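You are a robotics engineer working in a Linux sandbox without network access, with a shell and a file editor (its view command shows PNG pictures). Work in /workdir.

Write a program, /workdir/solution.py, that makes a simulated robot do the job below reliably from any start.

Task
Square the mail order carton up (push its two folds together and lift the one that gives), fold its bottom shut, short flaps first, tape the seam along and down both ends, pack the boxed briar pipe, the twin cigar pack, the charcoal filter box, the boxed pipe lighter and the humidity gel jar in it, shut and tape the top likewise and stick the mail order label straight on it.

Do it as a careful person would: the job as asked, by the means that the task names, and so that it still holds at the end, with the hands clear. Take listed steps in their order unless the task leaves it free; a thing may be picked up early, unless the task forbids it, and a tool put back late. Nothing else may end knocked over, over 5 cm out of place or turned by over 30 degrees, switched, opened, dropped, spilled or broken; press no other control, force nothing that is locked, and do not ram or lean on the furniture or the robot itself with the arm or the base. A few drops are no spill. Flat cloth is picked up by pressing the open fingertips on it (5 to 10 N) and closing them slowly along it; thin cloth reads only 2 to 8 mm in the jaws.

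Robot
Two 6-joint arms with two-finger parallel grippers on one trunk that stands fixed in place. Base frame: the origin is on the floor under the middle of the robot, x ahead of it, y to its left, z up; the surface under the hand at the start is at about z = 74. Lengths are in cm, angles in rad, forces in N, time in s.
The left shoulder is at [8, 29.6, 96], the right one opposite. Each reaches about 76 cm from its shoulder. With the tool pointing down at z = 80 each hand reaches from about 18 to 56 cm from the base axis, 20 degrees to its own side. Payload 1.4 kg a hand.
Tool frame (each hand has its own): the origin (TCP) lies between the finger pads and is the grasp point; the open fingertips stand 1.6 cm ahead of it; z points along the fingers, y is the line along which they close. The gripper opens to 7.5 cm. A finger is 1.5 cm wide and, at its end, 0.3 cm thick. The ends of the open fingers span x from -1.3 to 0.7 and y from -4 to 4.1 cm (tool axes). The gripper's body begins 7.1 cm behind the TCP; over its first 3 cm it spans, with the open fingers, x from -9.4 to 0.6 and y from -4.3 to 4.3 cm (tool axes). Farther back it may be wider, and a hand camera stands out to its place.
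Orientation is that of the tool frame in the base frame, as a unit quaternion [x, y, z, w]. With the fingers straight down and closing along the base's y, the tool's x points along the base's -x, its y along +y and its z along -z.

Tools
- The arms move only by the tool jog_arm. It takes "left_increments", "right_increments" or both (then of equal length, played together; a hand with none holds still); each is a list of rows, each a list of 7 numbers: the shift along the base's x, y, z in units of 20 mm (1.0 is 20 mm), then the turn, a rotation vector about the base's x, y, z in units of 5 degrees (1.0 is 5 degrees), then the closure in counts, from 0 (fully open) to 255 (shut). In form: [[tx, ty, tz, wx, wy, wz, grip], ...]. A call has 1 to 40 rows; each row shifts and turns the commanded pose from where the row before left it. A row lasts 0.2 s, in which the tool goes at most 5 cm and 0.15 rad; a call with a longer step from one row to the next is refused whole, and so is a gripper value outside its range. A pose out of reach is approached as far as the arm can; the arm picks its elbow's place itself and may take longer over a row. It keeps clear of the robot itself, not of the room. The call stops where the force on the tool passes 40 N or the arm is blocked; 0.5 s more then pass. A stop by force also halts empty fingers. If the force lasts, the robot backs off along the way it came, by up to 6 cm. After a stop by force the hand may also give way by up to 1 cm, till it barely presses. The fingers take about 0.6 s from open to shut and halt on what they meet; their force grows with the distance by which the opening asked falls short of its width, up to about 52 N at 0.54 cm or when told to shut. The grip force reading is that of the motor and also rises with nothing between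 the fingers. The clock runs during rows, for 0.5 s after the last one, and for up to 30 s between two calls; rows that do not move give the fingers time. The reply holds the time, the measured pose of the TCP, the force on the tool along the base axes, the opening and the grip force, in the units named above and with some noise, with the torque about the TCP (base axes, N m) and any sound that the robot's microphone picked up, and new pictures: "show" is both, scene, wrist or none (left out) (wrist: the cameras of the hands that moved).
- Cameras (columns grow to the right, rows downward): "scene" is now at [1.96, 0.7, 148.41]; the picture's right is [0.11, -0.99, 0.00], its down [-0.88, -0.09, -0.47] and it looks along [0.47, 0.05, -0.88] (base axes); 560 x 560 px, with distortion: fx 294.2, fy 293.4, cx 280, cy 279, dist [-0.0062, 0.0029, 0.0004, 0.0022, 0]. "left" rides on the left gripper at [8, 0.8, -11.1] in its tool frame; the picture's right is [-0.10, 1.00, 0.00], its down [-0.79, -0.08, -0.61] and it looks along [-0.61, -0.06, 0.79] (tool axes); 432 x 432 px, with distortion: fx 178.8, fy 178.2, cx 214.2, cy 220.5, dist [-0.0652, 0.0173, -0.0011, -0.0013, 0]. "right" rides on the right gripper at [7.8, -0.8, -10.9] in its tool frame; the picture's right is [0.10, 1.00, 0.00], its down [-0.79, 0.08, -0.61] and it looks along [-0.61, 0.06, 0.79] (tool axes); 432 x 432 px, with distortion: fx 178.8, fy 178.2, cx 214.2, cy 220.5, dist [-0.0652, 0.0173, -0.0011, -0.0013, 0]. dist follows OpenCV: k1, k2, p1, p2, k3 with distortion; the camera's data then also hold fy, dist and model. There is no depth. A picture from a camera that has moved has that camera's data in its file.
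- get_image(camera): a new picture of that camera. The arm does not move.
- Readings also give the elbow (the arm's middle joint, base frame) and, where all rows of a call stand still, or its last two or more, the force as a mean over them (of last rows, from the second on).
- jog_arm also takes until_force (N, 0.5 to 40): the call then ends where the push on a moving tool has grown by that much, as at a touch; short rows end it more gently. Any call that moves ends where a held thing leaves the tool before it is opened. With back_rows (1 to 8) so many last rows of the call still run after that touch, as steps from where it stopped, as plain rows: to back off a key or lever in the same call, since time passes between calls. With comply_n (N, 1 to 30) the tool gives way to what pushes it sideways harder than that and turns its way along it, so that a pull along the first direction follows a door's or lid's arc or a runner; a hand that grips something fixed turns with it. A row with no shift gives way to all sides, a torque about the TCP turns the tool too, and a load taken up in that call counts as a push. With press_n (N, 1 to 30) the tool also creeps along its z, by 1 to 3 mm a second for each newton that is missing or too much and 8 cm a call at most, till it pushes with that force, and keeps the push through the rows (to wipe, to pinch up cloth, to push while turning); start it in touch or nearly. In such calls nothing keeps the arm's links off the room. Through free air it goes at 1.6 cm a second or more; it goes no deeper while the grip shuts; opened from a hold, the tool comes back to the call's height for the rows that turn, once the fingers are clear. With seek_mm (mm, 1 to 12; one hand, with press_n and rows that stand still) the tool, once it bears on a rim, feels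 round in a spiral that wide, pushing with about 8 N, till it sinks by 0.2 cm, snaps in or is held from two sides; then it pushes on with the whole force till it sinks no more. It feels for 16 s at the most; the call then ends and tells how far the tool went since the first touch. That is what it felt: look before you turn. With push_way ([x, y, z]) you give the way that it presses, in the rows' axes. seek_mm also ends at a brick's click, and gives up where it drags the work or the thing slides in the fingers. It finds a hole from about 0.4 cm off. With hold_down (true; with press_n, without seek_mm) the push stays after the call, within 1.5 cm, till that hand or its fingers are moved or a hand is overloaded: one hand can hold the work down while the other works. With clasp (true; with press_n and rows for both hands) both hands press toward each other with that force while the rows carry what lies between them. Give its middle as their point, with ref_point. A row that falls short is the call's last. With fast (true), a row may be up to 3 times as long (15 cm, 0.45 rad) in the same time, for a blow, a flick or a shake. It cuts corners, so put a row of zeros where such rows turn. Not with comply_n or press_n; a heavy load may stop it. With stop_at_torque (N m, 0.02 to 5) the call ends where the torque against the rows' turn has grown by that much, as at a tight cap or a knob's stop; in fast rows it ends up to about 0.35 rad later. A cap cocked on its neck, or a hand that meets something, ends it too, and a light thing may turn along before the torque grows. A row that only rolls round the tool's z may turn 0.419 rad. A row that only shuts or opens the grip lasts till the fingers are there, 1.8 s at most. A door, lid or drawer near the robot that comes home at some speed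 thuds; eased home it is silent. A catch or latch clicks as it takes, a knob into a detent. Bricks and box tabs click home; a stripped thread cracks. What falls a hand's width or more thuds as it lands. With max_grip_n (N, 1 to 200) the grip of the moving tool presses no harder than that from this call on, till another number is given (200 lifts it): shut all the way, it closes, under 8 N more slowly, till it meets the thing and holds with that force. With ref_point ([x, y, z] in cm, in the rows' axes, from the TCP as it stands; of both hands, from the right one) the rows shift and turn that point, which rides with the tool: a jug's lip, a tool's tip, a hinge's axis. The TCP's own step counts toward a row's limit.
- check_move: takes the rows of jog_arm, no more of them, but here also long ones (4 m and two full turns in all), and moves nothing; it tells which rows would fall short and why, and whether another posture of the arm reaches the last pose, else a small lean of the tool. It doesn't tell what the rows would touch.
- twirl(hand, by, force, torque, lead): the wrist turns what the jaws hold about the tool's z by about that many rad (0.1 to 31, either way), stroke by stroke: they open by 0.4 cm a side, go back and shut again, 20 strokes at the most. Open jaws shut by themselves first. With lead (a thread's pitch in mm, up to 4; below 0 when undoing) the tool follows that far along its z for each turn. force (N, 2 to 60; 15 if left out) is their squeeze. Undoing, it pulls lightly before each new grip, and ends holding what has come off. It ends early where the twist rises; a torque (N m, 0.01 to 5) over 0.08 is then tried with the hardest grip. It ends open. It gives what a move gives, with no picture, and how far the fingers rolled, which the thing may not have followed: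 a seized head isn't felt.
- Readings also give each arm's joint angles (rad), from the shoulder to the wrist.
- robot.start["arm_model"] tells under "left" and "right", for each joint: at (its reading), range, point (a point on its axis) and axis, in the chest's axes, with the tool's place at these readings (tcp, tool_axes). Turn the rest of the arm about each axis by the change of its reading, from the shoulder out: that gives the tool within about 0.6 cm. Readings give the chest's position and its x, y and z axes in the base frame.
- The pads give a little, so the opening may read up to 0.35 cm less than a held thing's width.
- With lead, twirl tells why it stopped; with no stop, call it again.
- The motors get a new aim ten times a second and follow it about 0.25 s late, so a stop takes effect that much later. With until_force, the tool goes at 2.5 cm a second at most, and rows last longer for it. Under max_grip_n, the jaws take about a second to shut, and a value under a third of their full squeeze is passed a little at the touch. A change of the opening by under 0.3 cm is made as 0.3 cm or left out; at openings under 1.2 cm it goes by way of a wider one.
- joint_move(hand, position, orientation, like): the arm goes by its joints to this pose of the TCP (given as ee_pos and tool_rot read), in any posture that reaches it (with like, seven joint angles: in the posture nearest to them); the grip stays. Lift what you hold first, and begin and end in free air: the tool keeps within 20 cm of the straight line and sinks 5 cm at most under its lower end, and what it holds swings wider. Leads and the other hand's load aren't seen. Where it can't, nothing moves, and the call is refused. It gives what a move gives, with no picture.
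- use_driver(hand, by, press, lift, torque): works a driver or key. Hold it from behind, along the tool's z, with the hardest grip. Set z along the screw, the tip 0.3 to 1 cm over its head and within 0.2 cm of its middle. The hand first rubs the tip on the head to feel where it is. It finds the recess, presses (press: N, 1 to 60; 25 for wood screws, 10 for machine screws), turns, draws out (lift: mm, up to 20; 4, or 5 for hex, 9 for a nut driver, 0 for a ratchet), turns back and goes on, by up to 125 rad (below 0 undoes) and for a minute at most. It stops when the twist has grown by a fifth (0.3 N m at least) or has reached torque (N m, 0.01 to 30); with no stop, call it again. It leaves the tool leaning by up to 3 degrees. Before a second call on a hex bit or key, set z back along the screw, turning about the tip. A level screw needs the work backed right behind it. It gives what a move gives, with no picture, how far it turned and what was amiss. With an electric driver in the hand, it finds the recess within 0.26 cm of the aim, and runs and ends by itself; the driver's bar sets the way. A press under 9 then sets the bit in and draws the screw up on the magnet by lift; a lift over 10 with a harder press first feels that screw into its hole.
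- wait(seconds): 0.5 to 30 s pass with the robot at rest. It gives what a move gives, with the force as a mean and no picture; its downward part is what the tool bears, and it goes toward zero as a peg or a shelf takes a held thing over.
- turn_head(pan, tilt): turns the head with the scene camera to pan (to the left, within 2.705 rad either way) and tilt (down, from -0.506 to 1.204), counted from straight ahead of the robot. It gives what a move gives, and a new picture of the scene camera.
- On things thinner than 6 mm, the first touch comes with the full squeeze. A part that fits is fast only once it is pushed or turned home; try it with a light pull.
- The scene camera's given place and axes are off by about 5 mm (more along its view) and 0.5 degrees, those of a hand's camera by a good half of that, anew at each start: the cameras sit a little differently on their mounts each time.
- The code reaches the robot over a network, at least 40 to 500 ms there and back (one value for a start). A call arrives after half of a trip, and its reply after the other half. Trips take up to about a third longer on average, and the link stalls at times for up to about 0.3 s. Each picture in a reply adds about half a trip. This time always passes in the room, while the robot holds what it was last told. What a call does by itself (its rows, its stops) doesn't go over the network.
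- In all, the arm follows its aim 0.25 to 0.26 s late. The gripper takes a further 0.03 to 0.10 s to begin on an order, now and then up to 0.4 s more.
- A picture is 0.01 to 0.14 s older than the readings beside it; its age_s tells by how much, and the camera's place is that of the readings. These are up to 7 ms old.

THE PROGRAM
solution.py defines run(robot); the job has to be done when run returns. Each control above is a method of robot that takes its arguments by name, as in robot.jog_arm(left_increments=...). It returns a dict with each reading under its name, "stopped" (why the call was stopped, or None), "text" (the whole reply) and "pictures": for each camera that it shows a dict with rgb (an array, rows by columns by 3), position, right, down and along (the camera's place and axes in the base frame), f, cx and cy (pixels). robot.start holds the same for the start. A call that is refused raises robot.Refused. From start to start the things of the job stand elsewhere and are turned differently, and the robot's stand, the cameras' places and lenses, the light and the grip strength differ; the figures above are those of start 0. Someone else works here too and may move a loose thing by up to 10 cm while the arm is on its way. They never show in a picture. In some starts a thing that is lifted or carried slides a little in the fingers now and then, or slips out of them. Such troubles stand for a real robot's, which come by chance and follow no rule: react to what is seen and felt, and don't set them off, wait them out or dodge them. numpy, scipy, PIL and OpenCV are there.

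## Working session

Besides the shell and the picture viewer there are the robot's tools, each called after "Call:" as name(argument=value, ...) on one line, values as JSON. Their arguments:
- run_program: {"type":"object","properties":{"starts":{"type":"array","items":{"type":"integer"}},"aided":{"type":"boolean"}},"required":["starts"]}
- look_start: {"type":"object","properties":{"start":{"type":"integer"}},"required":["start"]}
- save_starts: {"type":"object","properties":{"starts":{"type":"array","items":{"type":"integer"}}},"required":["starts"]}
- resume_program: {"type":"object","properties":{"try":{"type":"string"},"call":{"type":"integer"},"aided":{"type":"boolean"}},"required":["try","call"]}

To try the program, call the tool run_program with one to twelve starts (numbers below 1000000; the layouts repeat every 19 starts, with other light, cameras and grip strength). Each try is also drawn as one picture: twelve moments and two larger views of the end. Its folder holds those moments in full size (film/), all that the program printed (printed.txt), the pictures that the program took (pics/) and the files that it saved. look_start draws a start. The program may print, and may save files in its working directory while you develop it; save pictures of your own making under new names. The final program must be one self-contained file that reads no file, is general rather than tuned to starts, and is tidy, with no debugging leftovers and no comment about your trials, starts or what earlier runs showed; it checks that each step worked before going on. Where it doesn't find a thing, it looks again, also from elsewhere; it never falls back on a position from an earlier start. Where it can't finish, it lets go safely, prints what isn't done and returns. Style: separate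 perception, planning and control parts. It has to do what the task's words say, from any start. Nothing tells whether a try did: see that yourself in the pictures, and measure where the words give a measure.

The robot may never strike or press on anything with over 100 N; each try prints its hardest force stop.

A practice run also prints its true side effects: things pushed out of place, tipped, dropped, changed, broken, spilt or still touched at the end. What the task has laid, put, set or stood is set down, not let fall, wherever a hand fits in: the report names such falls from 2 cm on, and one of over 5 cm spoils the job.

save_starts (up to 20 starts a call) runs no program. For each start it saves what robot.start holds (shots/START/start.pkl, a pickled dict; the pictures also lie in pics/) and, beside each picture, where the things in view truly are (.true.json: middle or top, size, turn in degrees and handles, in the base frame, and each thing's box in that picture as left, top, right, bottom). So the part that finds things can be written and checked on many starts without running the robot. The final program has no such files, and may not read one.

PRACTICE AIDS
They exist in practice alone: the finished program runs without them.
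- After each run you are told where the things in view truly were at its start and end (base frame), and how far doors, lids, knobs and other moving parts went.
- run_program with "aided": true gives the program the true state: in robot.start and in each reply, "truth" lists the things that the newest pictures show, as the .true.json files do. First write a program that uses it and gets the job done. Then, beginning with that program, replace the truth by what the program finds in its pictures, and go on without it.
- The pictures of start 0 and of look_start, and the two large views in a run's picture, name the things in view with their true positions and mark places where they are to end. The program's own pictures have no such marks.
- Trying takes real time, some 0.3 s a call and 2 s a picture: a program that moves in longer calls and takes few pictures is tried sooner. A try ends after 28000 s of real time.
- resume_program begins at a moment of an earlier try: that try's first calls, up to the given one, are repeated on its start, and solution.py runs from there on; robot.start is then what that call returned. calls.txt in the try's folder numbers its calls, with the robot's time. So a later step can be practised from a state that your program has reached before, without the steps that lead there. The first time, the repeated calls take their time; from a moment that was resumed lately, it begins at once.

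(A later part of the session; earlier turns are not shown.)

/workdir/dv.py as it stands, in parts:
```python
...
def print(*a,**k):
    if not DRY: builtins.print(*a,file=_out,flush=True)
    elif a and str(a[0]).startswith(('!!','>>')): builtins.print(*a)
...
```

```bash
cd /workdir; ls; cat dv.py
```

```text
__pycache__
cam.py
dev.py
dry.py
dv.py
fitgun.py
fitk.py
kin.py
kv.py
lay.py
mont.py
pics
pr.sh
runs
s2.py
s3.py
search1.py
shots
solution.py
start0
v
"""dev control layer: aims with force feed-forward"""
import numpy as np, pickle, os, glob, builtins, copy
from kin import *
np.set_printoptions(precision=1,suppress=True,linewidth=170)
Z=np.array([0,0,1.]); X=np.array([1.,0,0]); Y=np.array([0,1.,0]); TIP=np.array([0,0,1.6]); O3=np.zeros(3)
def rotvec(R): return Rot.from_matrix(R).as_rotvec()
def sind(a): return np.sin(np.radians(a))
def cosd(a): return np.cos(np.radians(a))
def frame(z,x):
    z=unit(z); x=unit(np.asarray(x,float)-z*(z@x)); return np.c_[x,np.cross(z,x),z]
_out=open('out.txt','w') if '/runs/' in os.getcwd() else None
DRY=_out is None
def print(*a,**k):
    if not DRY: builtins.print(*a,file=_out,flush=True)
    elif a and str(a[0]).startswith(('!!','>>')): builtins.print(*a)
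class Aim:
    """tool point ref (tool frame) at p, orientation R, pushing on the world with F there"""
    def __init__(s,p,R,F=O3,g=None,ref=TIP,M=O3): s.p=np.array(p,float); s.R=R; s.F=np.array(F,float); s.g=g; s.ref=np.array(ref,float); s.M=np.array(M,float)
    def but(s,**k):
        a=copy.copy(s)
        for n,v in k.items(): setattr(a,n,np.array(v,float) if n in('p','F','ref','M') else v)
        return a
    def by(s,d): return s.but(p=s.p+d)
    def at(s,ref):
        d=s.R@(np.asarray(ref)-s.ref); return s.but(p=s.p+d,ref=ref,M=s.M-np.cross(d/100,s.F))
    def mix(s,o,k):
        s=s.at(o.ref); return Aim(s.p+(o.p-s.p)*k,rv(rotvec(o.R@s.R.T)*k)@s.R,s.F+(o.F-s.F)*k,o.g if k>0 else s.g,o.ref,s.M+(o.M-s.M)*k)
    @property
    def tcp(s): return s.p-s.R@s.ref
class Bot:
    def __init__(s,robot,resume=None):
        s.r=robot; s.mem={}; s.load={h:None for h in SIDE}
        if resume:
            L=pickle.load(open(glob.glob(f'/workdir/runs/{resume[0]:03d}_*')[0]+'/log.pkl','rb'))[:resume[1]+1]
            for d in L[:-1]: d.pop('pictures',None)
            s.log=L; s.last=s.rep=L[-1]; s.__dict__.update(copy.deepcopy(L[-1]['state'])); return
        s.last=robot.start; s.log=[]; s.T={}
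        s.cmd={h:[s.pos(h),s.rot(h)] for h in SIDE}; s.grip={h:0 for h in SIDE}
        s.aim={h:Aim(s.pos(h),s.rot(h),ref=O3) for h in SIDE}
        s.note(s.last,'start')
    def pos(s,h): return np.array(s.last[h+'_ee_pos'],float)
    def rot(s,h): return Rot.from_quat(s.last[h+'_tool_rot']).as_matrix()
    def tip(s,h,ref=TIP): return s.pos(h)+s.rot(h)@ref
    def q(s,h): return q6(s.last[h+'_joint angles'])
    def state(s): return copy.deepcopy(dict(cmd=s.cmd,grip=s.grip,aim=s.aim,load=s.load,mem=s.mem,T=s.T))
    def note(s,rep,tag):
        if 'left_ee_pos' in rep: s.last=rep
        for t in rep.get('truth',[]): s.T[t['name'].replace('mail order ','').replace('carton ','')]=t
        d={k:v for k,v in s.last.items() if k not in("pictures","truth")}; d.update(rep); d["tag"]=tag; d['state']=s.state(); d['cmd']=d['state']['cmd']
        s.log.append(d); s.rep=rep; return rep
    def save(s):
        if not DRY: pickle.dump(s.log,open('log.pkl','wb'))
    def push(s,h):
        """force that the hand exerts at its ref point, from the joints' give"""
        q=s.q(h); qc=ik(h,*s.cmd[h])
        if qc is None: return O3
        tau=(q-qc)*KP; c=s.tip(h,s.aim[h].ref)
        if s.load[h]: tau=tau-torques(h,q,[(s.tip(h,s.load[h][1]),-s.load[h][0]*Z)])
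        J=np.array([torques(h,q,[(c,e)]) for e in np.eye(3)]).T; W=1/np.array([.6,.8,.8,.15,.12,.1])
        return -np.linalg.lstsq(J*W[:,None],tau*W,rcond=None)[0]
    def show(s,h,tag=''):
        a=s.aim[h]; p=s.tip(h,a.ref)
        print(f"#{len(s.log)-1} {tag:8s} t={s.last['clock']:.0f} {h[0]}",p,'err',p-a.p,'r',np.degrees(rotvec(s.rot(h)@a.R.T)).round(),'push',s.push(h).round(),'w',s.last[h+'_grip_width'],(s.last['stopped'] or '')[:50])
    def command(s,h,a):
        q=ik(h,a.tcp,a.R)
        if q is None: return a.tcp,a.R
        loads=[(a.p,-a.F)]
        if s.load[h]: loads.append((a.tcp+a.R@s.load[h][1],-s.load[h][0]*Z))
        A=fk(h,q,True)[3]
        return fk(h,q-(torques(h,q,loads)-A@a.M)/KP)
    def move(s,left=None,right=None,v=15,w=35,tag='',hold=0,quiet=False,**kw):
        """each hand: an Aim or a list of Aims (way points, passed together); v cm/s, w deg/s"""
        ways={h:(a if isinstance(a,list) else [a]) for h,a in(('left',left),('right',right)) if a is not None}
        n=max(map(len,ways.values())); rows={h:[] for h in ways}; cur=dict(s.aim); g=dict(s.grip)
        for k in range(n):
            nxt={h:wy[min(k,len(wy)-1)] for h,wy in ways.items()}; m=1
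            for h,a in nxt.items():
                c0,c1=s.command(h,cur[h]),s.command(h,a)
                m=max(m,np.linalg.norm(cur[h].at(a.ref).p-a.p)/(v*.2),np.degrees(np.linalg.norm(rotvec(a.R@cur[h].R.T)))/(w*.2),np.linalg.norm(c1[0]-c0[0])/min(4,v*.2),np.linalg.norm(rotvec(c1[1]@c0[1].T))/.12)
            m=int(np.ceil(m-1e-6))
            for h,a in nxt.items():
                if a.g is not None: g[h]=a.g
                rows[h]+=[cur[h].mix(a,(j+1)/m).but(g=g[h]) for j in range(m)]; cur[h]=a
        for h in rows: rows[h]+=[rows[h][-1]]*hold
        cmds={h:[s.command(h,a) for a in r] for h,r in rows.items()}
        for h,c in cmds.items():
            m=[min(margin(h,*x),margin(h,a.tcp,a.R)) for x,a in zip(c,rows[h])]; k=int(np.argmin(m))
            if m[k]<0.06:
                q=ik(h,*c[k]); print('!! margin',tag,h,k,len(c),round(m[k],2),c[k][0],None if q is None else list(map(float,q.round(2))))
        N=len(next(iter(rows.values())))
        for k in range(0,N,40):
            a={}
            for h in rows:
                p,R=s.cmd[h]; out=[]
                for (p1,R1),am in zip(cmds[h][k:k+40],rows[h][k:k+40]):
                    out.append([float(x) for x in(*((p1-p)/2),*(np.degrees(rotvec(R1@R.T))/5),am.g)]); p,R=p1,R1
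                    if DRY and (np.linalg.norm(out[-1][:3])>2.5 or np.linalg.norm(out[-1][3:6])>1.71): print('!! long row',tag,h,np.array(out[-1]))
                s.cmd[h]=[p,R]; s.aim[h]=am.but(g=None); s.grip[h]=am.g; a[h+'_increments']=out
            kk=dict(kw)
            if k+40<N: kk.pop('show',None)
            rep=s.r.jog_arm(**a,**kk)
            far=[l for l in rep['text'].split('\n') if 'out of reach' in l]
            if far and not rep['stopped']: rep['stopped']=far[0]
            if rep['stopped']:
                print('STOP',tag,rep['stopped'][:150]); s.last=rep
                for h in rows: s.cmd[h]=[s.pos(h),s.rot(h)]; s.aim[h]=Aim(s.pos(h),s.rot(h),ref=O3).at(s.aim[h].ref)
            s.note(rep,tag)
            if rep['stopped']: break
        if not quiet:
            for h in rows: s.show(h,tag)
        return rep
    def pic(s,cam,tag=''): return s.note(s.r.get_image(camera=cam),tag)
    def wait(s,t): return s.note(s.r.wait(seconds=t),'wait')
    def angles(s):
        tr=s.rep.get('truth',[])
        if not tr: return
        T={t['name']:t for t in tr}
        print('   A',' '.join(f"{''.join(w[0] for w in t['name'].split()[3:])}={t['now']:.0f}" for t in sorted(tr,key=lambda t:t['name'].split()[::-1]) if 'now' in t and (abs(t['now'])>1.5) and 'back wall' not in t['name']),
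              [(t['centre'],t['yaw'],t['tilt']) for t in tr if t['name']=='mail order carton'],[(t['top'],t['yaw']) for t in tr if t['name'].endswith('inside')])
def main(f,resume=None):
    def run(robot):
        b=Bot(robot,resume); robot_bot.append(b)
        try: f(b)
        except Exception:
            import traceback; builtins.print(traceback.format_exc()[-700:])
        b.save()
    return run
robot_bot=[]
def clasp(h,c,psi,P=0,gap=0,yaw=0,beta=40,g=None):
    F=Rz(yaw); n=F@(-SIDE[h]*Y); f=F@(cosd(psi)*X-sind(psi)*Z)
    return Aim(np.array(c)-(12.7+gap)*n,frame(cosd(beta)*n+sind(beta)*f,sind(beta)*n-cosd(beta)*f),P*n,g,ref=(.6,0,1.6))
def both(c,psi,P=0,gap=0,yaw=0,**k): return [clasp(h,c,psi,P,gap,yaw,**k) for h in SIDE]
def pairs(L): return [list(x) for x in zip(*L)]
def pinch(p,tilt,yaw=0,g=None,skew=0):
    F=Rz(yaw); return Aim(p,frame(F@(sind(tilt)*X-cosd(tilt)*Z),F@-Y)@Ry(skew),g=g,ref=(0,0,-1))
def fork(h,p,F=O3,tilt=40,yaw=0,psi=85,g=0): return Aim(p,clasp(h,O3,psi,yaw=yaw,beta=90-tilt).R@Rz(180),F,g,ref=(-.5,0,1.6))
def nip(h,p,tilt=0,yaw=0,g=None,skew=-30,F=O3,ref=(0,0,-1)):
    G=Rz(yaw); return Aim(p,frame(G@(sind(tilt)*X-cosd(tilt)*Z),G@(SIDE[h]*Y))@Ry(skew),F,g,ref)
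def box(b):
    t=b.T['carton']; i=b.T['inside']; yaw=i['yaw']+90
    return np.array(i['top'])+.6*Z,yaw,Rz(yaw)@-Y,Rz(yaw)@X
```

```bash
cd /workdir; cat solution.py; cat kin.py; cat kv.py; cat s3.py; cat dry.py; cat mont.py; cat cam.py; cat pr.sh; cat lay.py
```

```text
import sys; sys.path.insert(0,'/workdir')
from dv import *
def f(b):
    C=np.array([38.2,-1.3,92.7]); yaw=0; u=-Y; v=X
    def look(): b.pic('scene'); b.angles()
    def arc(H,n,al,r): return H+r*(sind(al)*n+cosd(al)*Z)
    def nor(n,al): return cosd(al)*n-sind(al)*Z
    HF=C+8.6*v+8.5*u+.2*Z
    def far(al,g=None,M=0): return nip('right',arc(HF,-v,al,8.2),2+al,yaw,g=g,skew=-45).but(M=M*u)
    b.move(right=[b.aim['right'].by(6*Z+4*u),far(0,60).by(4*Z+4*u).but(R=Ry(-12)@far(0).R),far(0)],tag='in')
    b.move(right=far(0,255),hold=4,tag='shut')
    a=b.aim['left']; b.move(a.but(g=60),hold=3,quiet=True)
    H=C-12.6*u
    def A(al,P,r=6.8): return fork('left',arc(H,u,al,r),P*nor(u,al),yaw=yaw,psi=80,tilt=np.interp(al,[80,135,170],[40,18,0]))
    b.move([a.by(4*Z-4*u).but(R=Ry(-12)@a.R),A(20,0,13)],tag='off',show='scene'); b.angles()
    for T in(10,20,30):
        b.move([A(50,0,8),A(80,0),A(108,3)],v=8,tag='in',show='scene',quiet=True); b.angles(); b.wait(T)
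        b.move([A(80,0),A(50,0,8),A(0,0,12).by(-4*u)],tag='off',show='scene',quiet=True); b.angles()
        b.move(right=[far(15,M=.3),far(35,M=.5)],v=5,tag='far',show='scene'); b.angles()
        if not DRY and b.T['back bottom flap']['now']>25: break
        b.move(right=far(0),v=5,tag='back',quiet=True)
run=main(f,(29,102))
import numpy as np
from scipy.spatial.transform import Rotation as Rot
SIDE={'left':1.0,'right':-1.0}
Q_LO=np.array([-2.583,-1.536,0.035,-1.536,0.035,-2.059])
Q_HI=np.array([3.019,2.059,3.054,1.536,3.107,2.059])
def rv(v): return Rot.from_rotvec(np.asarray(v,float)).as_matrix()
def Rx(d): return rv([np.radians(d),0,0])
def Ry(d): return rv([0,np.radians(d),0])
def Rz(d): return rv([0,0,np.radians(d)])
def unit(v): v=np.asarray(v,float); return v/np.linalg.norm(v)
DOWN=np.diag([-1.,1.,-1.])
def geom(hand):
    s=SIDE[hand]
    P=np.array([[6,30*s,91.9],[8,30*s,96],[8,30*s,122.4],[2,30*s,146.9],[2,30*s,154.3],[2,30*s,154.3]],float)
    A=np.array([[0,0,-s],[0,1,0],[0,1,0],[0,1,0],[-s,0,0],[0,1,0]],float)
    t=np.array([6.4,30*s-16.63*s,154.3]); T=np.array([[1,0,0],[0,0,-s],[0,s,0]],float)
    return P,A,t,T
def fk(hand,q,points=False):
    P,A,t,T=geom(hand); R=np.eye(3); o=np.zeros(3); pts=[]; axes=[]
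    for p,a,qi in zip(P,A,q):
        pts.append(R@p+o); axes.append(R@a)
        r=rv(a*qi); o=o+R@(p-r@p); R=R@r
    if points: return R@t+o,R@T,np.array(pts),np.array(axes)
    return R@t+o,R@T
def q6(q7): return np.array([q7[0],q7[1],q7[3],q7[4],q7[5],q7[6]])
def ik(hand,p,R):
    """joint angles of the elbow-up posture, or None"""
    s=SIDE[hand]; p=np.asarray(p,float)
    W=p-4.4*R[:,0]-16.63*R[:,2]
    d=W-np.array([6,30*s,96]); az=np.arctan2(d[1],d[0])
    Ra=rv([0,0,-az])@R; z=Ra[:,2]
    q5=np.arccos(np.clip(-s*z[1],-1,1))
    pitch=np.arctan2(z[0],z[2])%(2*np.pi)
    if pitch>1.6*np.pi: pitch-=2*np.pi
    r=np.hypot(d[0],d[1])-2-7.4*np.sin(pitch); h=d[2]-7.4*np.cos(pitch)
    L1,L2,off=26.4,np.hypot(6,24.5),np.arctan2(6,24.5)
    D=np.hypot(r,h); c=(D*D-L1*L1-L2*L2)/(2*L1*L2)
    if abs(c)>1: return None
    e=np.arccos(c); q2=np.arctan2(r,h)-np.arctan2(L2*np.sin(e),L1+L2*np.cos(e)); q3=e+off
    q=np.array([-s*az,q2,q3,pitch-q2-q3,q5,0.])
    _,R0=fk(hand,q); M=R0.T@R
    q[5]=-s*np.arctan2(M[1,0],M[0,0])
    return q
def margin(hand,p,R):
    q=ik(hand,p,R)
    if q is None: return -1.0
    m=np.minimum(q-Q_LO,Q_HI-q); m[2]=min(m[2],q[2]-0.30)
    return float(m.min())
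KP=np.array([80,80,80,10,10,10.])
def torques(hand,q,loads):
    _,_,P,A=fk(hand,q,True)
    return sum(np.einsum('ij,ij->i',A,np.cross((np.asarray(c)-P)/100,F)) for c,F in loads)
def ff(hand,p,R,loads,kp=KP):
    """command that rests at p,R under loads [(point, force on the tool)]"""
    q=ik(hand,p,R)
    if q is None: return p,R
    return fk(hand,q-torques(hand,q,loads)/kp)
if __name__=='__main__':
    import pickle
    np.set_printoptions(precision=3,suppress=True)
    for i in [0,3,6]:
        s=pickle.load(open(f'shots/{i}/start.pkl','rb'))
        for h in SIDE:
            q=q6(s[h+'_joint angles']); p,R=fk(h,q)
            print(p-s[h+'_ee_pos'],Rot.from_matrix(R.T@Rot.from_quat(s[h+'_tool_rot']).as_matrix()).as_rotvec(),ik(h,p,R)-q)
    rng=np.random.default_rng(0); bad=0
    for k in range(500):
        for h in SIDE:
            q=rng.uniform([-1,0,.5,-1.4,.2,-2],[1,1.2,2.2,1.4,2.9,2]); p,R=fk(h,q); qq=ik(h,p,R)
            bad+= qq is None or np.abs(qq-q).max()>1e-4
    print(bad)
"""vectorised reach margin"""
import numpy as np
from kin import *
def ikv(hand,p,R):
    s=SIDE[hand]; x,z=R[...,:,0],R[...,:,2]
    d=p-4.4*x-16.63*z-np.array([6,30*s,96]); az=np.arctan2(d[...,1],d[...,0]); c,sn=np.cos(az),np.sin(az)
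    loc=lambda a:(c*a[...,0]+sn*a[...,1],-sn*a[...,0]+c*a[...,1],a[...,2]+0*c)
    zx,zy,zz=loc(z); xx,xy,xz=loc(x); yx,yy,yz=loc(R[...,:,1])
    q5=np.arccos(np.clip(-s*zy,-1,1)); pitch=np.arctan2(zx,zz)%(2*np.pi); pitch=np.where(pitch>1.6*np.pi,pitch-2*np.pi,pitch)
    r=np.hypot(d[...,0],d[...,1])-2-7.4*np.sin(pitch); h=d[...,2]-7.4*np.cos(pitch)
    L1,L2,off=26.4,np.hypot(6,24.5),np.arctan2(6,24.5); cc=(r*r+h*h-L1*L1-L2*L2)/(2*L1*L2); e=np.arccos(np.clip(cc,-1,1))
    q2=np.arctan2(r,h)-np.arctan2(L2*np.sin(e),L1+L2*np.cos(e)); q3=e+off
    ax,azz=np.cos(pitch),-np.sin(pitch)
    q6=s*np.arctan2(ax*yx+azz*yz,ax*xx+azz*xz)
    q=np.stack([-s*az,q2,q3,pitch-q2-q3,q5,q6],-1)
    m=np.minimum(q-Q_LO,Q_HI-q); m[...,2]=np.minimum(m[...,2],q3-.3)
    return q,np.where(np.abs(cc)>1,-1,m.min(-1))
if __name__=='__main__':
    rng=np.random.default_rng(0)
    for h in SIDE:
        q=rng.uniform([-1,0,.5,-1.4,.2,-2],[1,1.2,2.2,1.4,2.9,2]); p,R=fk(h,q); print(np.abs(ikv(h,p,R)[0]-q).max())
from kv import *
Z=np.array([0,0,1.]); ROLLER=np.array([14.15,-5.1,0])
def gunR(t,phi):
    T=Rz(t)@[1,0,0]; c,s=np.cos(np.radians(phi)),np.sin(np.radians(phi))
    Xg=-(c*T+s*Z); Yg=-s*T+c*Z
    return np.c_[Xg,Yg,np.cross(Xg,Yg)]
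xs=np.arange(26,58,2.); ys=np.arange(-30,12,2.); G=np.stack(np.meshgrid(xs,ys,indexing='ij'),-1); G=np.concatenate([G,0*G[...,:1]],-1)
def ok(flip,tau,hx,t,PA=105,PB=35):
    Rg=Ry(-tau)@DOWN@Rz(180*flip); pg=np.array([hx,-1.7,-.5]); T=Rz(t)@[1,0,0]; m=9
    for top in(85,93.4):
        for s,dz,ph in((-13.7,-5.5,PA),(-13.7,0,PA),(-12,1.2,85),(0,1.2,60),(12,1.2,PB+5),(13.7,0,PB),(13.7,-6,PB),(13.7,-6,PB+20)):
            R=gunR(t,ph); m=np.minimum(m,ikv('right',G+s*T+(top+dz)*Z+R@(pg-ROLLER),R@Rg)[1])
    return m
if __name__=='__main__':
  for flip in(0,1):
    for tau in(-20,0,20,35,50):
        out=[]
        for t in range(0,360,15):
            m=ok(flip,tau,-6,t); n=(m>.12).sum()
            if n>2: c=G[m>.12].mean(0); out.append(f"t{t}:{n}({c[0]:.0f},{c[1]:.0f})")
        print(flip,tau,*out)
"""dry run of solution.py on a robot that is always where it is aimed: prints reach problems"""
import sys,pickle,numpy as np
sys.path.insert(0,'/workdir')
import dv
from kin import *
class Fake:
    class Refused(Exception): pass
    def __init__(s,start): s.start=start; s.t=0
    def rep(s,**k):
        b=dv.robot_bot[-1]; d=dict(b.last); d['stopped']=None; d['text']=''; d['pictures']={}; d['truth']=list(b.T.values())
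        for h in SIDE:
            p,R=b.aim[h].tcp,b.aim[h].R; d[h+'_ee_pos']=list(p); d[h+'_tool_rot']=list(Rot.from_matrix(R).as_quat()); q=ik(h,p,R)
            if q is not None: d[h+'_joint angles']=[q[0],q[1],0,*q[2:]]
        s.t+=max(len(k.get(h+'_increments',[])) for h in SIDE)*.2+.8+k.get('seconds',0)
        return d
    jog_arm=get_image=wait=turn_head=rep
import solution
F=Fake(pickle.load(open(f'/workdir/shots/{sys.argv[1] if len(sys.argv)>1 else 9}/start.pkl','rb')))
import lay; F.start['truth']=list(lay.things(int(sys.argv[1]) if len(sys.argv)>1 else 9).values())
solution.run(F); print('dry ok, time',round(F.t))
#!/usr/bin/env python3
"""mont.py RUN [cam] [cols] [scale] [crop x0,y0,x1,y1|-] [sel a:b|i,j,k] -> v/a.png"""
import sys,glob,pickle,cv2,numpy as np
def rundir(r):
    if r=='last': return sorted(glob.glob('/workdir/runs/*'),key=lambda p:(int(p.split('/')[-1].split('_')[0])))[-1]
    return glob.glob(f'/workdir/runs/{int(r):03d}_*')[0]
def pics(r,cam=None):
    L=pickle.load(open(rundir(r)+'/log.pkl','rb')); out=[]
    for i,d in enumerate(L):
        for c,p in (d.get('pictures') or {}).items():
            if cam in(None,'all') or c==cam or (cam=='wrist' and c!='scene'): out.append((i,c,d,p))
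    return out
def grid(ims,cols,name='a'):
    h=max(i.shape[0] for i in ims); w=max(i.shape[1] for i in ims); cols=min(cols,len(ims))
    W=np.zeros((h*((len(ims)+cols-1)//cols),w*cols,3),np.uint8)
    for k,i in enumerate(ims): W[h*(k//cols):h*(k//cols)+i.shape[0],w*(k%cols):w*(k%cols)+i.shape[1]]=i
    cv2.imwrite(f'/workdir/v/{name}.png',W[:,:,::-1]); print(W.shape)
def label(im,t):
    im=np.ascontiguousarray(im); cv2.putText(im,t,(3,14),0,0.5,(0,0,0),3); cv2.putText(im,t,(3,14),0,0.5,(255,255,0),1); return im
if __name__=='__main__':
    a=sys.argv[1:]+[None]*7
    P=pics(a[0],a[1]); cols=int(a[2] or 4); sc=float(a[3] or 1)
    if a[5] and a[5]!='-':
        P=eval(f'P[{a[5]}]') if ':' in a[5] else [P[int(k)] for k in a[5].split(',')]
    ims=[]
    for i,c,d,p in P:
        im=p['rgb']
        if a[4] and a[4]!='-' and (c=='scene' or a[1]!='all'):
            x0,y0,x1,y1=map(int,a[4].split(',')); im=im[y0:y1,x0:x1]
        im=cv2.resize(im,None,fx=sc,fy=sc,interpolation=cv2.INTER_CUBIC if sc>1 else cv2.INTER_AREA)
        ims.append(label(im,f"{i} {c[0]} {d['tag']}"))
    grid(ims,cols,a[6] or 'a')
import numpy as np, cv2
from kin import *
class Cam:
    def __init__(s,p):
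        s.rgb=p['rgb']; s.t=np.array(p['position'],float)
        M=np.array([p['right'],p['down'],p['along']],float).T; u,_,v=np.linalg.svd(M); s.R=u@v
        s.K=np.array([[p['f'],0,p['cx']],[0,p.get('fy',p['f']),p['cy']],[0,0,1.]]); s.d=np.array(p.get('dist',np.zeros(5)),float)
    def proj(s,P):
        P=np.asarray(P,float); X=(P.reshape(-1,3)-s.t)@s.R; x,y=X[:,0]/X[:,2],X[:,1]/X[:,2]; r=x*x+y*y; k1,k2,p1,p2,k3=s.d
        g=1+k1*r+k2*r*r+k3*r**3
        u=x*g+2*p1*x*y+p2*(r+2*x*x); v=y*g+p1*(r+2*y*y)+2*p2*x*y
        return np.c_[u*s.K[0,0]+s.K[0,2],v*s.K[1,1]+s.K[1,2]].reshape(P.shape[:-1]+(2,))
    def ray(s,uv):
        uv=np.asarray(uv,float); n=cv2.undistortPointsIter(uv.reshape(-1,1,2),s.K,s.d,None,None,(3,20,1e-6)).reshape(-1,2)
        return (np.c_[n,np.ones(len(n))]@s.R.T).reshape(uv.shape[:-1]+(3,))
    def onz(s,uv,z):
        d=s.ray(uv); return s.t+d*((z-s.t[2])/d[...,2:3])
    def ortho(s,z,x0,x1,y0,y1,res=0.1):
        xs=np.arange(x1,x0,-res); ys=np.arange(y1,y0,-res); X,Y=np.meshgrid(xs,ys,indexing='ij')
        uv=s.proj(np.stack([X,Y,np.full_like(X,z)],-1)).astype(np.float32)
        return cv2.remap(s.rgb,uv[...,0],uv[...,1],cv2.INTER_CUBIC)
def rect(c,size,yaw,z=None):
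    R=Rz(yaw); c=np.array(c,float); 
    if z is not None: c[2]=z
    return np.array([c+R@[a*size[0]/2,b*size[1]/2,0] for a,b in((-1,-1),(1,-1),(1,1),(-1,1))])
def draw(im,uv,sc=1,col=(255,0,255),closed=True):
    cv2.polylines(im,[np.round(((np.asarray(uv)+.5)*sc-.5)*8).astype(np.int32)],closed,col,1,cv2.LINE_AA,3)
#!/bin/bash
d=$(ls -d /workdir/runs/* | sort -V | tail -1); cat $d/out.txt | cut -c1-${1:-220}
import json,glob,cv2,numpy as np
from cam import rect
from kin import *
def things(i):
    T={}
    for f in sorted(glob.glob(f'/workdir/shots/{i}/pics/*.true.json')):
        for t in json.load(open(f))['things']: T[t['name']]=t
    return T
if __name__=='__main__':
  S=2.6; ims=[]
  def px(P): P=np.asarray(P); return np.c_[(58-P[...,1])*S,(92-P[...,0])*S].astype(np.int32)
  for i in range(19):
    T=things(i); im=np.full((int(88*S),int(130*S),3),245,np.uint8)
    for g in range(20,90,10): cv2.line(im,tuple(px([[g,58]])[0]),tuple(px([[g,-72]])[0]),(215,215,215))
    for g in range(-70,60,10): cv2.line(im,tuple(px([[4,g]])[0]),tuple(px([[92,g]])[0]),(215,215,215) if g else (150,150,150))
    for y in(30,-30): cv2.circle(im,tuple(px([[6,y]])[0]),12,(0,0,0),2)
    col={'pipe':(0,140,0),'cigar':(120,170,200),'filter':(200,60,0),'lighter':(0,0,220),'jar':(0,200,230),'label':(90,90,90),'gun':(0,0,150),'feeder':(0,0,0),'leaflet':(200,0,200)}
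    for n,t in T.items():
        if n=='mail order carton':
            c=np.array(t['centre'])+Rz(t['yaw'])@[8.5,0,0]; cv2.fillPoly(im,[px(rect(c,[42,27],t['yaw']))],(110,160,200))
        elif 'mail order carton' not in n:
            k=n.split()[-1]; k={'pack':'cigar','box':'filter'}.get(k,k); cv2.polylines(im,[px(rect(t['centre'],t['size'],t['yaw']))],True,col[k],2)
    cv2.putText(im,str(i),(4,18),0,.6,(0,0,0),2); cv2.rectangle(im,(0,0),im.shape[1::-1],(0,0,0)); ims.append(im)
  ims.append(ims[0]*0)
  cv2.imwrite('v/a.png',np.vstack([np.hstack(ims[k:k+5]) for k in range(0,20,5)]))
```

View /workdir/start0/pics/000_scene.png

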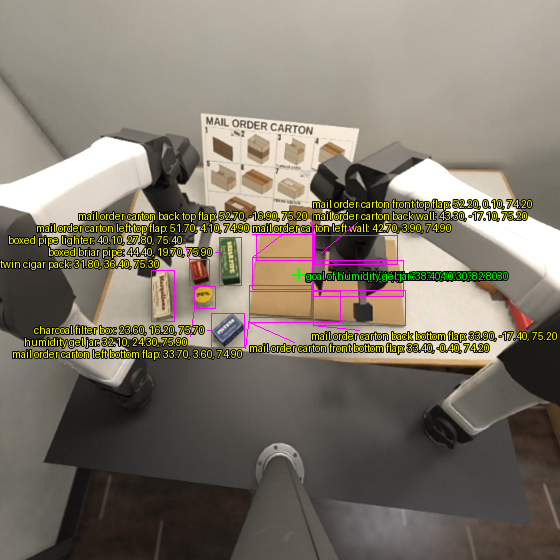

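```bash
cd /workdir; python3 lay.py; cp v/a.png v/lay.png; cat shots/9/pics/000_scene.true.json | python3 -c "
import json,sys
d=json.load(sys.stdin)
for k,v in d.items():
    if k!='things': print(k,v)
for t in d['things']: print(t)
"
```

```text
time_s 0.0
{'name': 'mail order carton', 'centre': [37.0, 3.4, 74.2], 'size': [25.0, 10.1, 0.4], 'yaw': -98.0, 'tilt': 0, 'foot_top_z': [74.0, 74.3]}
{'name': 'boxed briar pipe', 'centre': [58.5, 10.2, 75.9], 'size': [14.0, 4.8, 3.8], 'yaw': -84.0, 'tilt': 0, 'foot_top_z': [74.0, 77.8], 'box': [245, 267, 282, 285]}
{'name': 'mail order carton inside', 'top': [32.6, 4.0, 82.8], 'size': [23.8, 15.8], 'yaw': -98.0}
{'name': 'twin cigar pack', 'centre': [38.0, 39.1, 75.3], 'size': [14.0, 4.4, 2.6], 'yaw': -84.0, 'tilt': 0, 'foot_top_z': [74.0, 76.6], 'box': [152, 313, 197, 329]}
{'name': 'charcoal filter box', 'centre': [46.7, 32.5, 75.7], 'size': [7.0, 4.5, 3.5], 'yaw': 101.0, 'tilt': 0, 'foot_top_z': [74.0, 77.5], 'box': [189, 291, 211, 309]}
{'name': 'boxed pipe lighter', 'centre': [58.4, 27.5, 75.4], 'size': [6.5, 4.2, 2.8], 'yaw': 21.0, 'tilt': 0, 'foot_top_z': [74.0, 76.8], 'box': [213, 266, 227, 285]}
{'name': 'humidity gel jar', 'centre': [27.9, 29.9, 75.9], 'size': [4.9, 4.9, 3.9], 'yaw': -30.0, 'tilt': 0, 'foot_top_z': [74.0, 77.9], 'box': [183, 341, 202, 360]}
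{'name': 'mail order label', 'centre': [48.9, -35.1, 81.5], 'size': [7.6, 11.4, 0.0], 'yaw': -98.0, 'tilt': 0, 'foot_top_z': [81.4, 81.6], 'box': [382, 278, 407, 310]}
{'name': 'red tape gun', 'centre': [32.0, -47.0, 76.9], 'size': [30.7, 12.5, 5.8], 'yaw': 2.0, 'tilt': 0, 'foot_top_z': [74.0, 79.8], 'handles': [[22.7, -49.1, 76.9]], 'box': [411, 302, 471, 397]}
{'name': 'label feeder', 'centre': [51.5, -35.4, 77.7], 'size': [12.0, 11.8, 7.5], 'yaw': -98.0, 'tilt': 0, 'foot_top_z': [74.0, 81.5], 'box': [369, 272, 413, 312]}
{'name': 'mail order carton right wall', 'centre': [34.2, -17.4, 74.5], 'moves': 'turns', 'axis': [-0.99, 0.14, 0.0], 'pivot': [35.3, -9.0, 74.3], 'now': 2.0, 'shut_open': [90.0, 0.0]}
{'name': 'mail order carton right bottom flap', 'centre': [25.2, -16.2, 74.5], 'handles': [[22.2, -13.0, 74.4]], 'moves': 'turns', 'axis': [0.14, 0.99, -0.03], 'pivot': [29.5, -16.8, 74.5], 'now': -0.0, 'shut_open': [90.0, 0.0]}
{'name': 'mail order carton back wall', 'centre': [34.7, -13.4, 75.2], 'moves': 'turns', 'axis': [-0.99, 0.14, 0.0], 'pivot': [33.0, -25.8, 75.0], 'now': 178.0, 'shut_open': [90.0, 0.0], 'box': [289, 317, 369, 360]}
{'name': 'mail order carton back bottom flap', 'centre': [25.4, -12.1, 75.2], 'handles': [[21.4, -15.7, 75.2]], 'moves': 'turns', 'axis': [-0.14, -0.99, 0.0], 'pivot': [29.7, -12.7, 75.2], 'now': 0.0, 'shut_open': [90.0, 0.0], 'box': [286, 346, 370, 388]}
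{'name': 'mail order carton back top flap', 'centre': [44.0, -14.7, 75.2], 'handles': [[47.4, -15.2, 75.2]], 'moves': 'turns', 'axis': [0.14, 0.99, 0.0], 'pivot': [39.7, -14.1, 75.2], 'now': 0.0, 'shut_open': [90.0, 0.0], 'box': [295, 297, 367, 329]}
```

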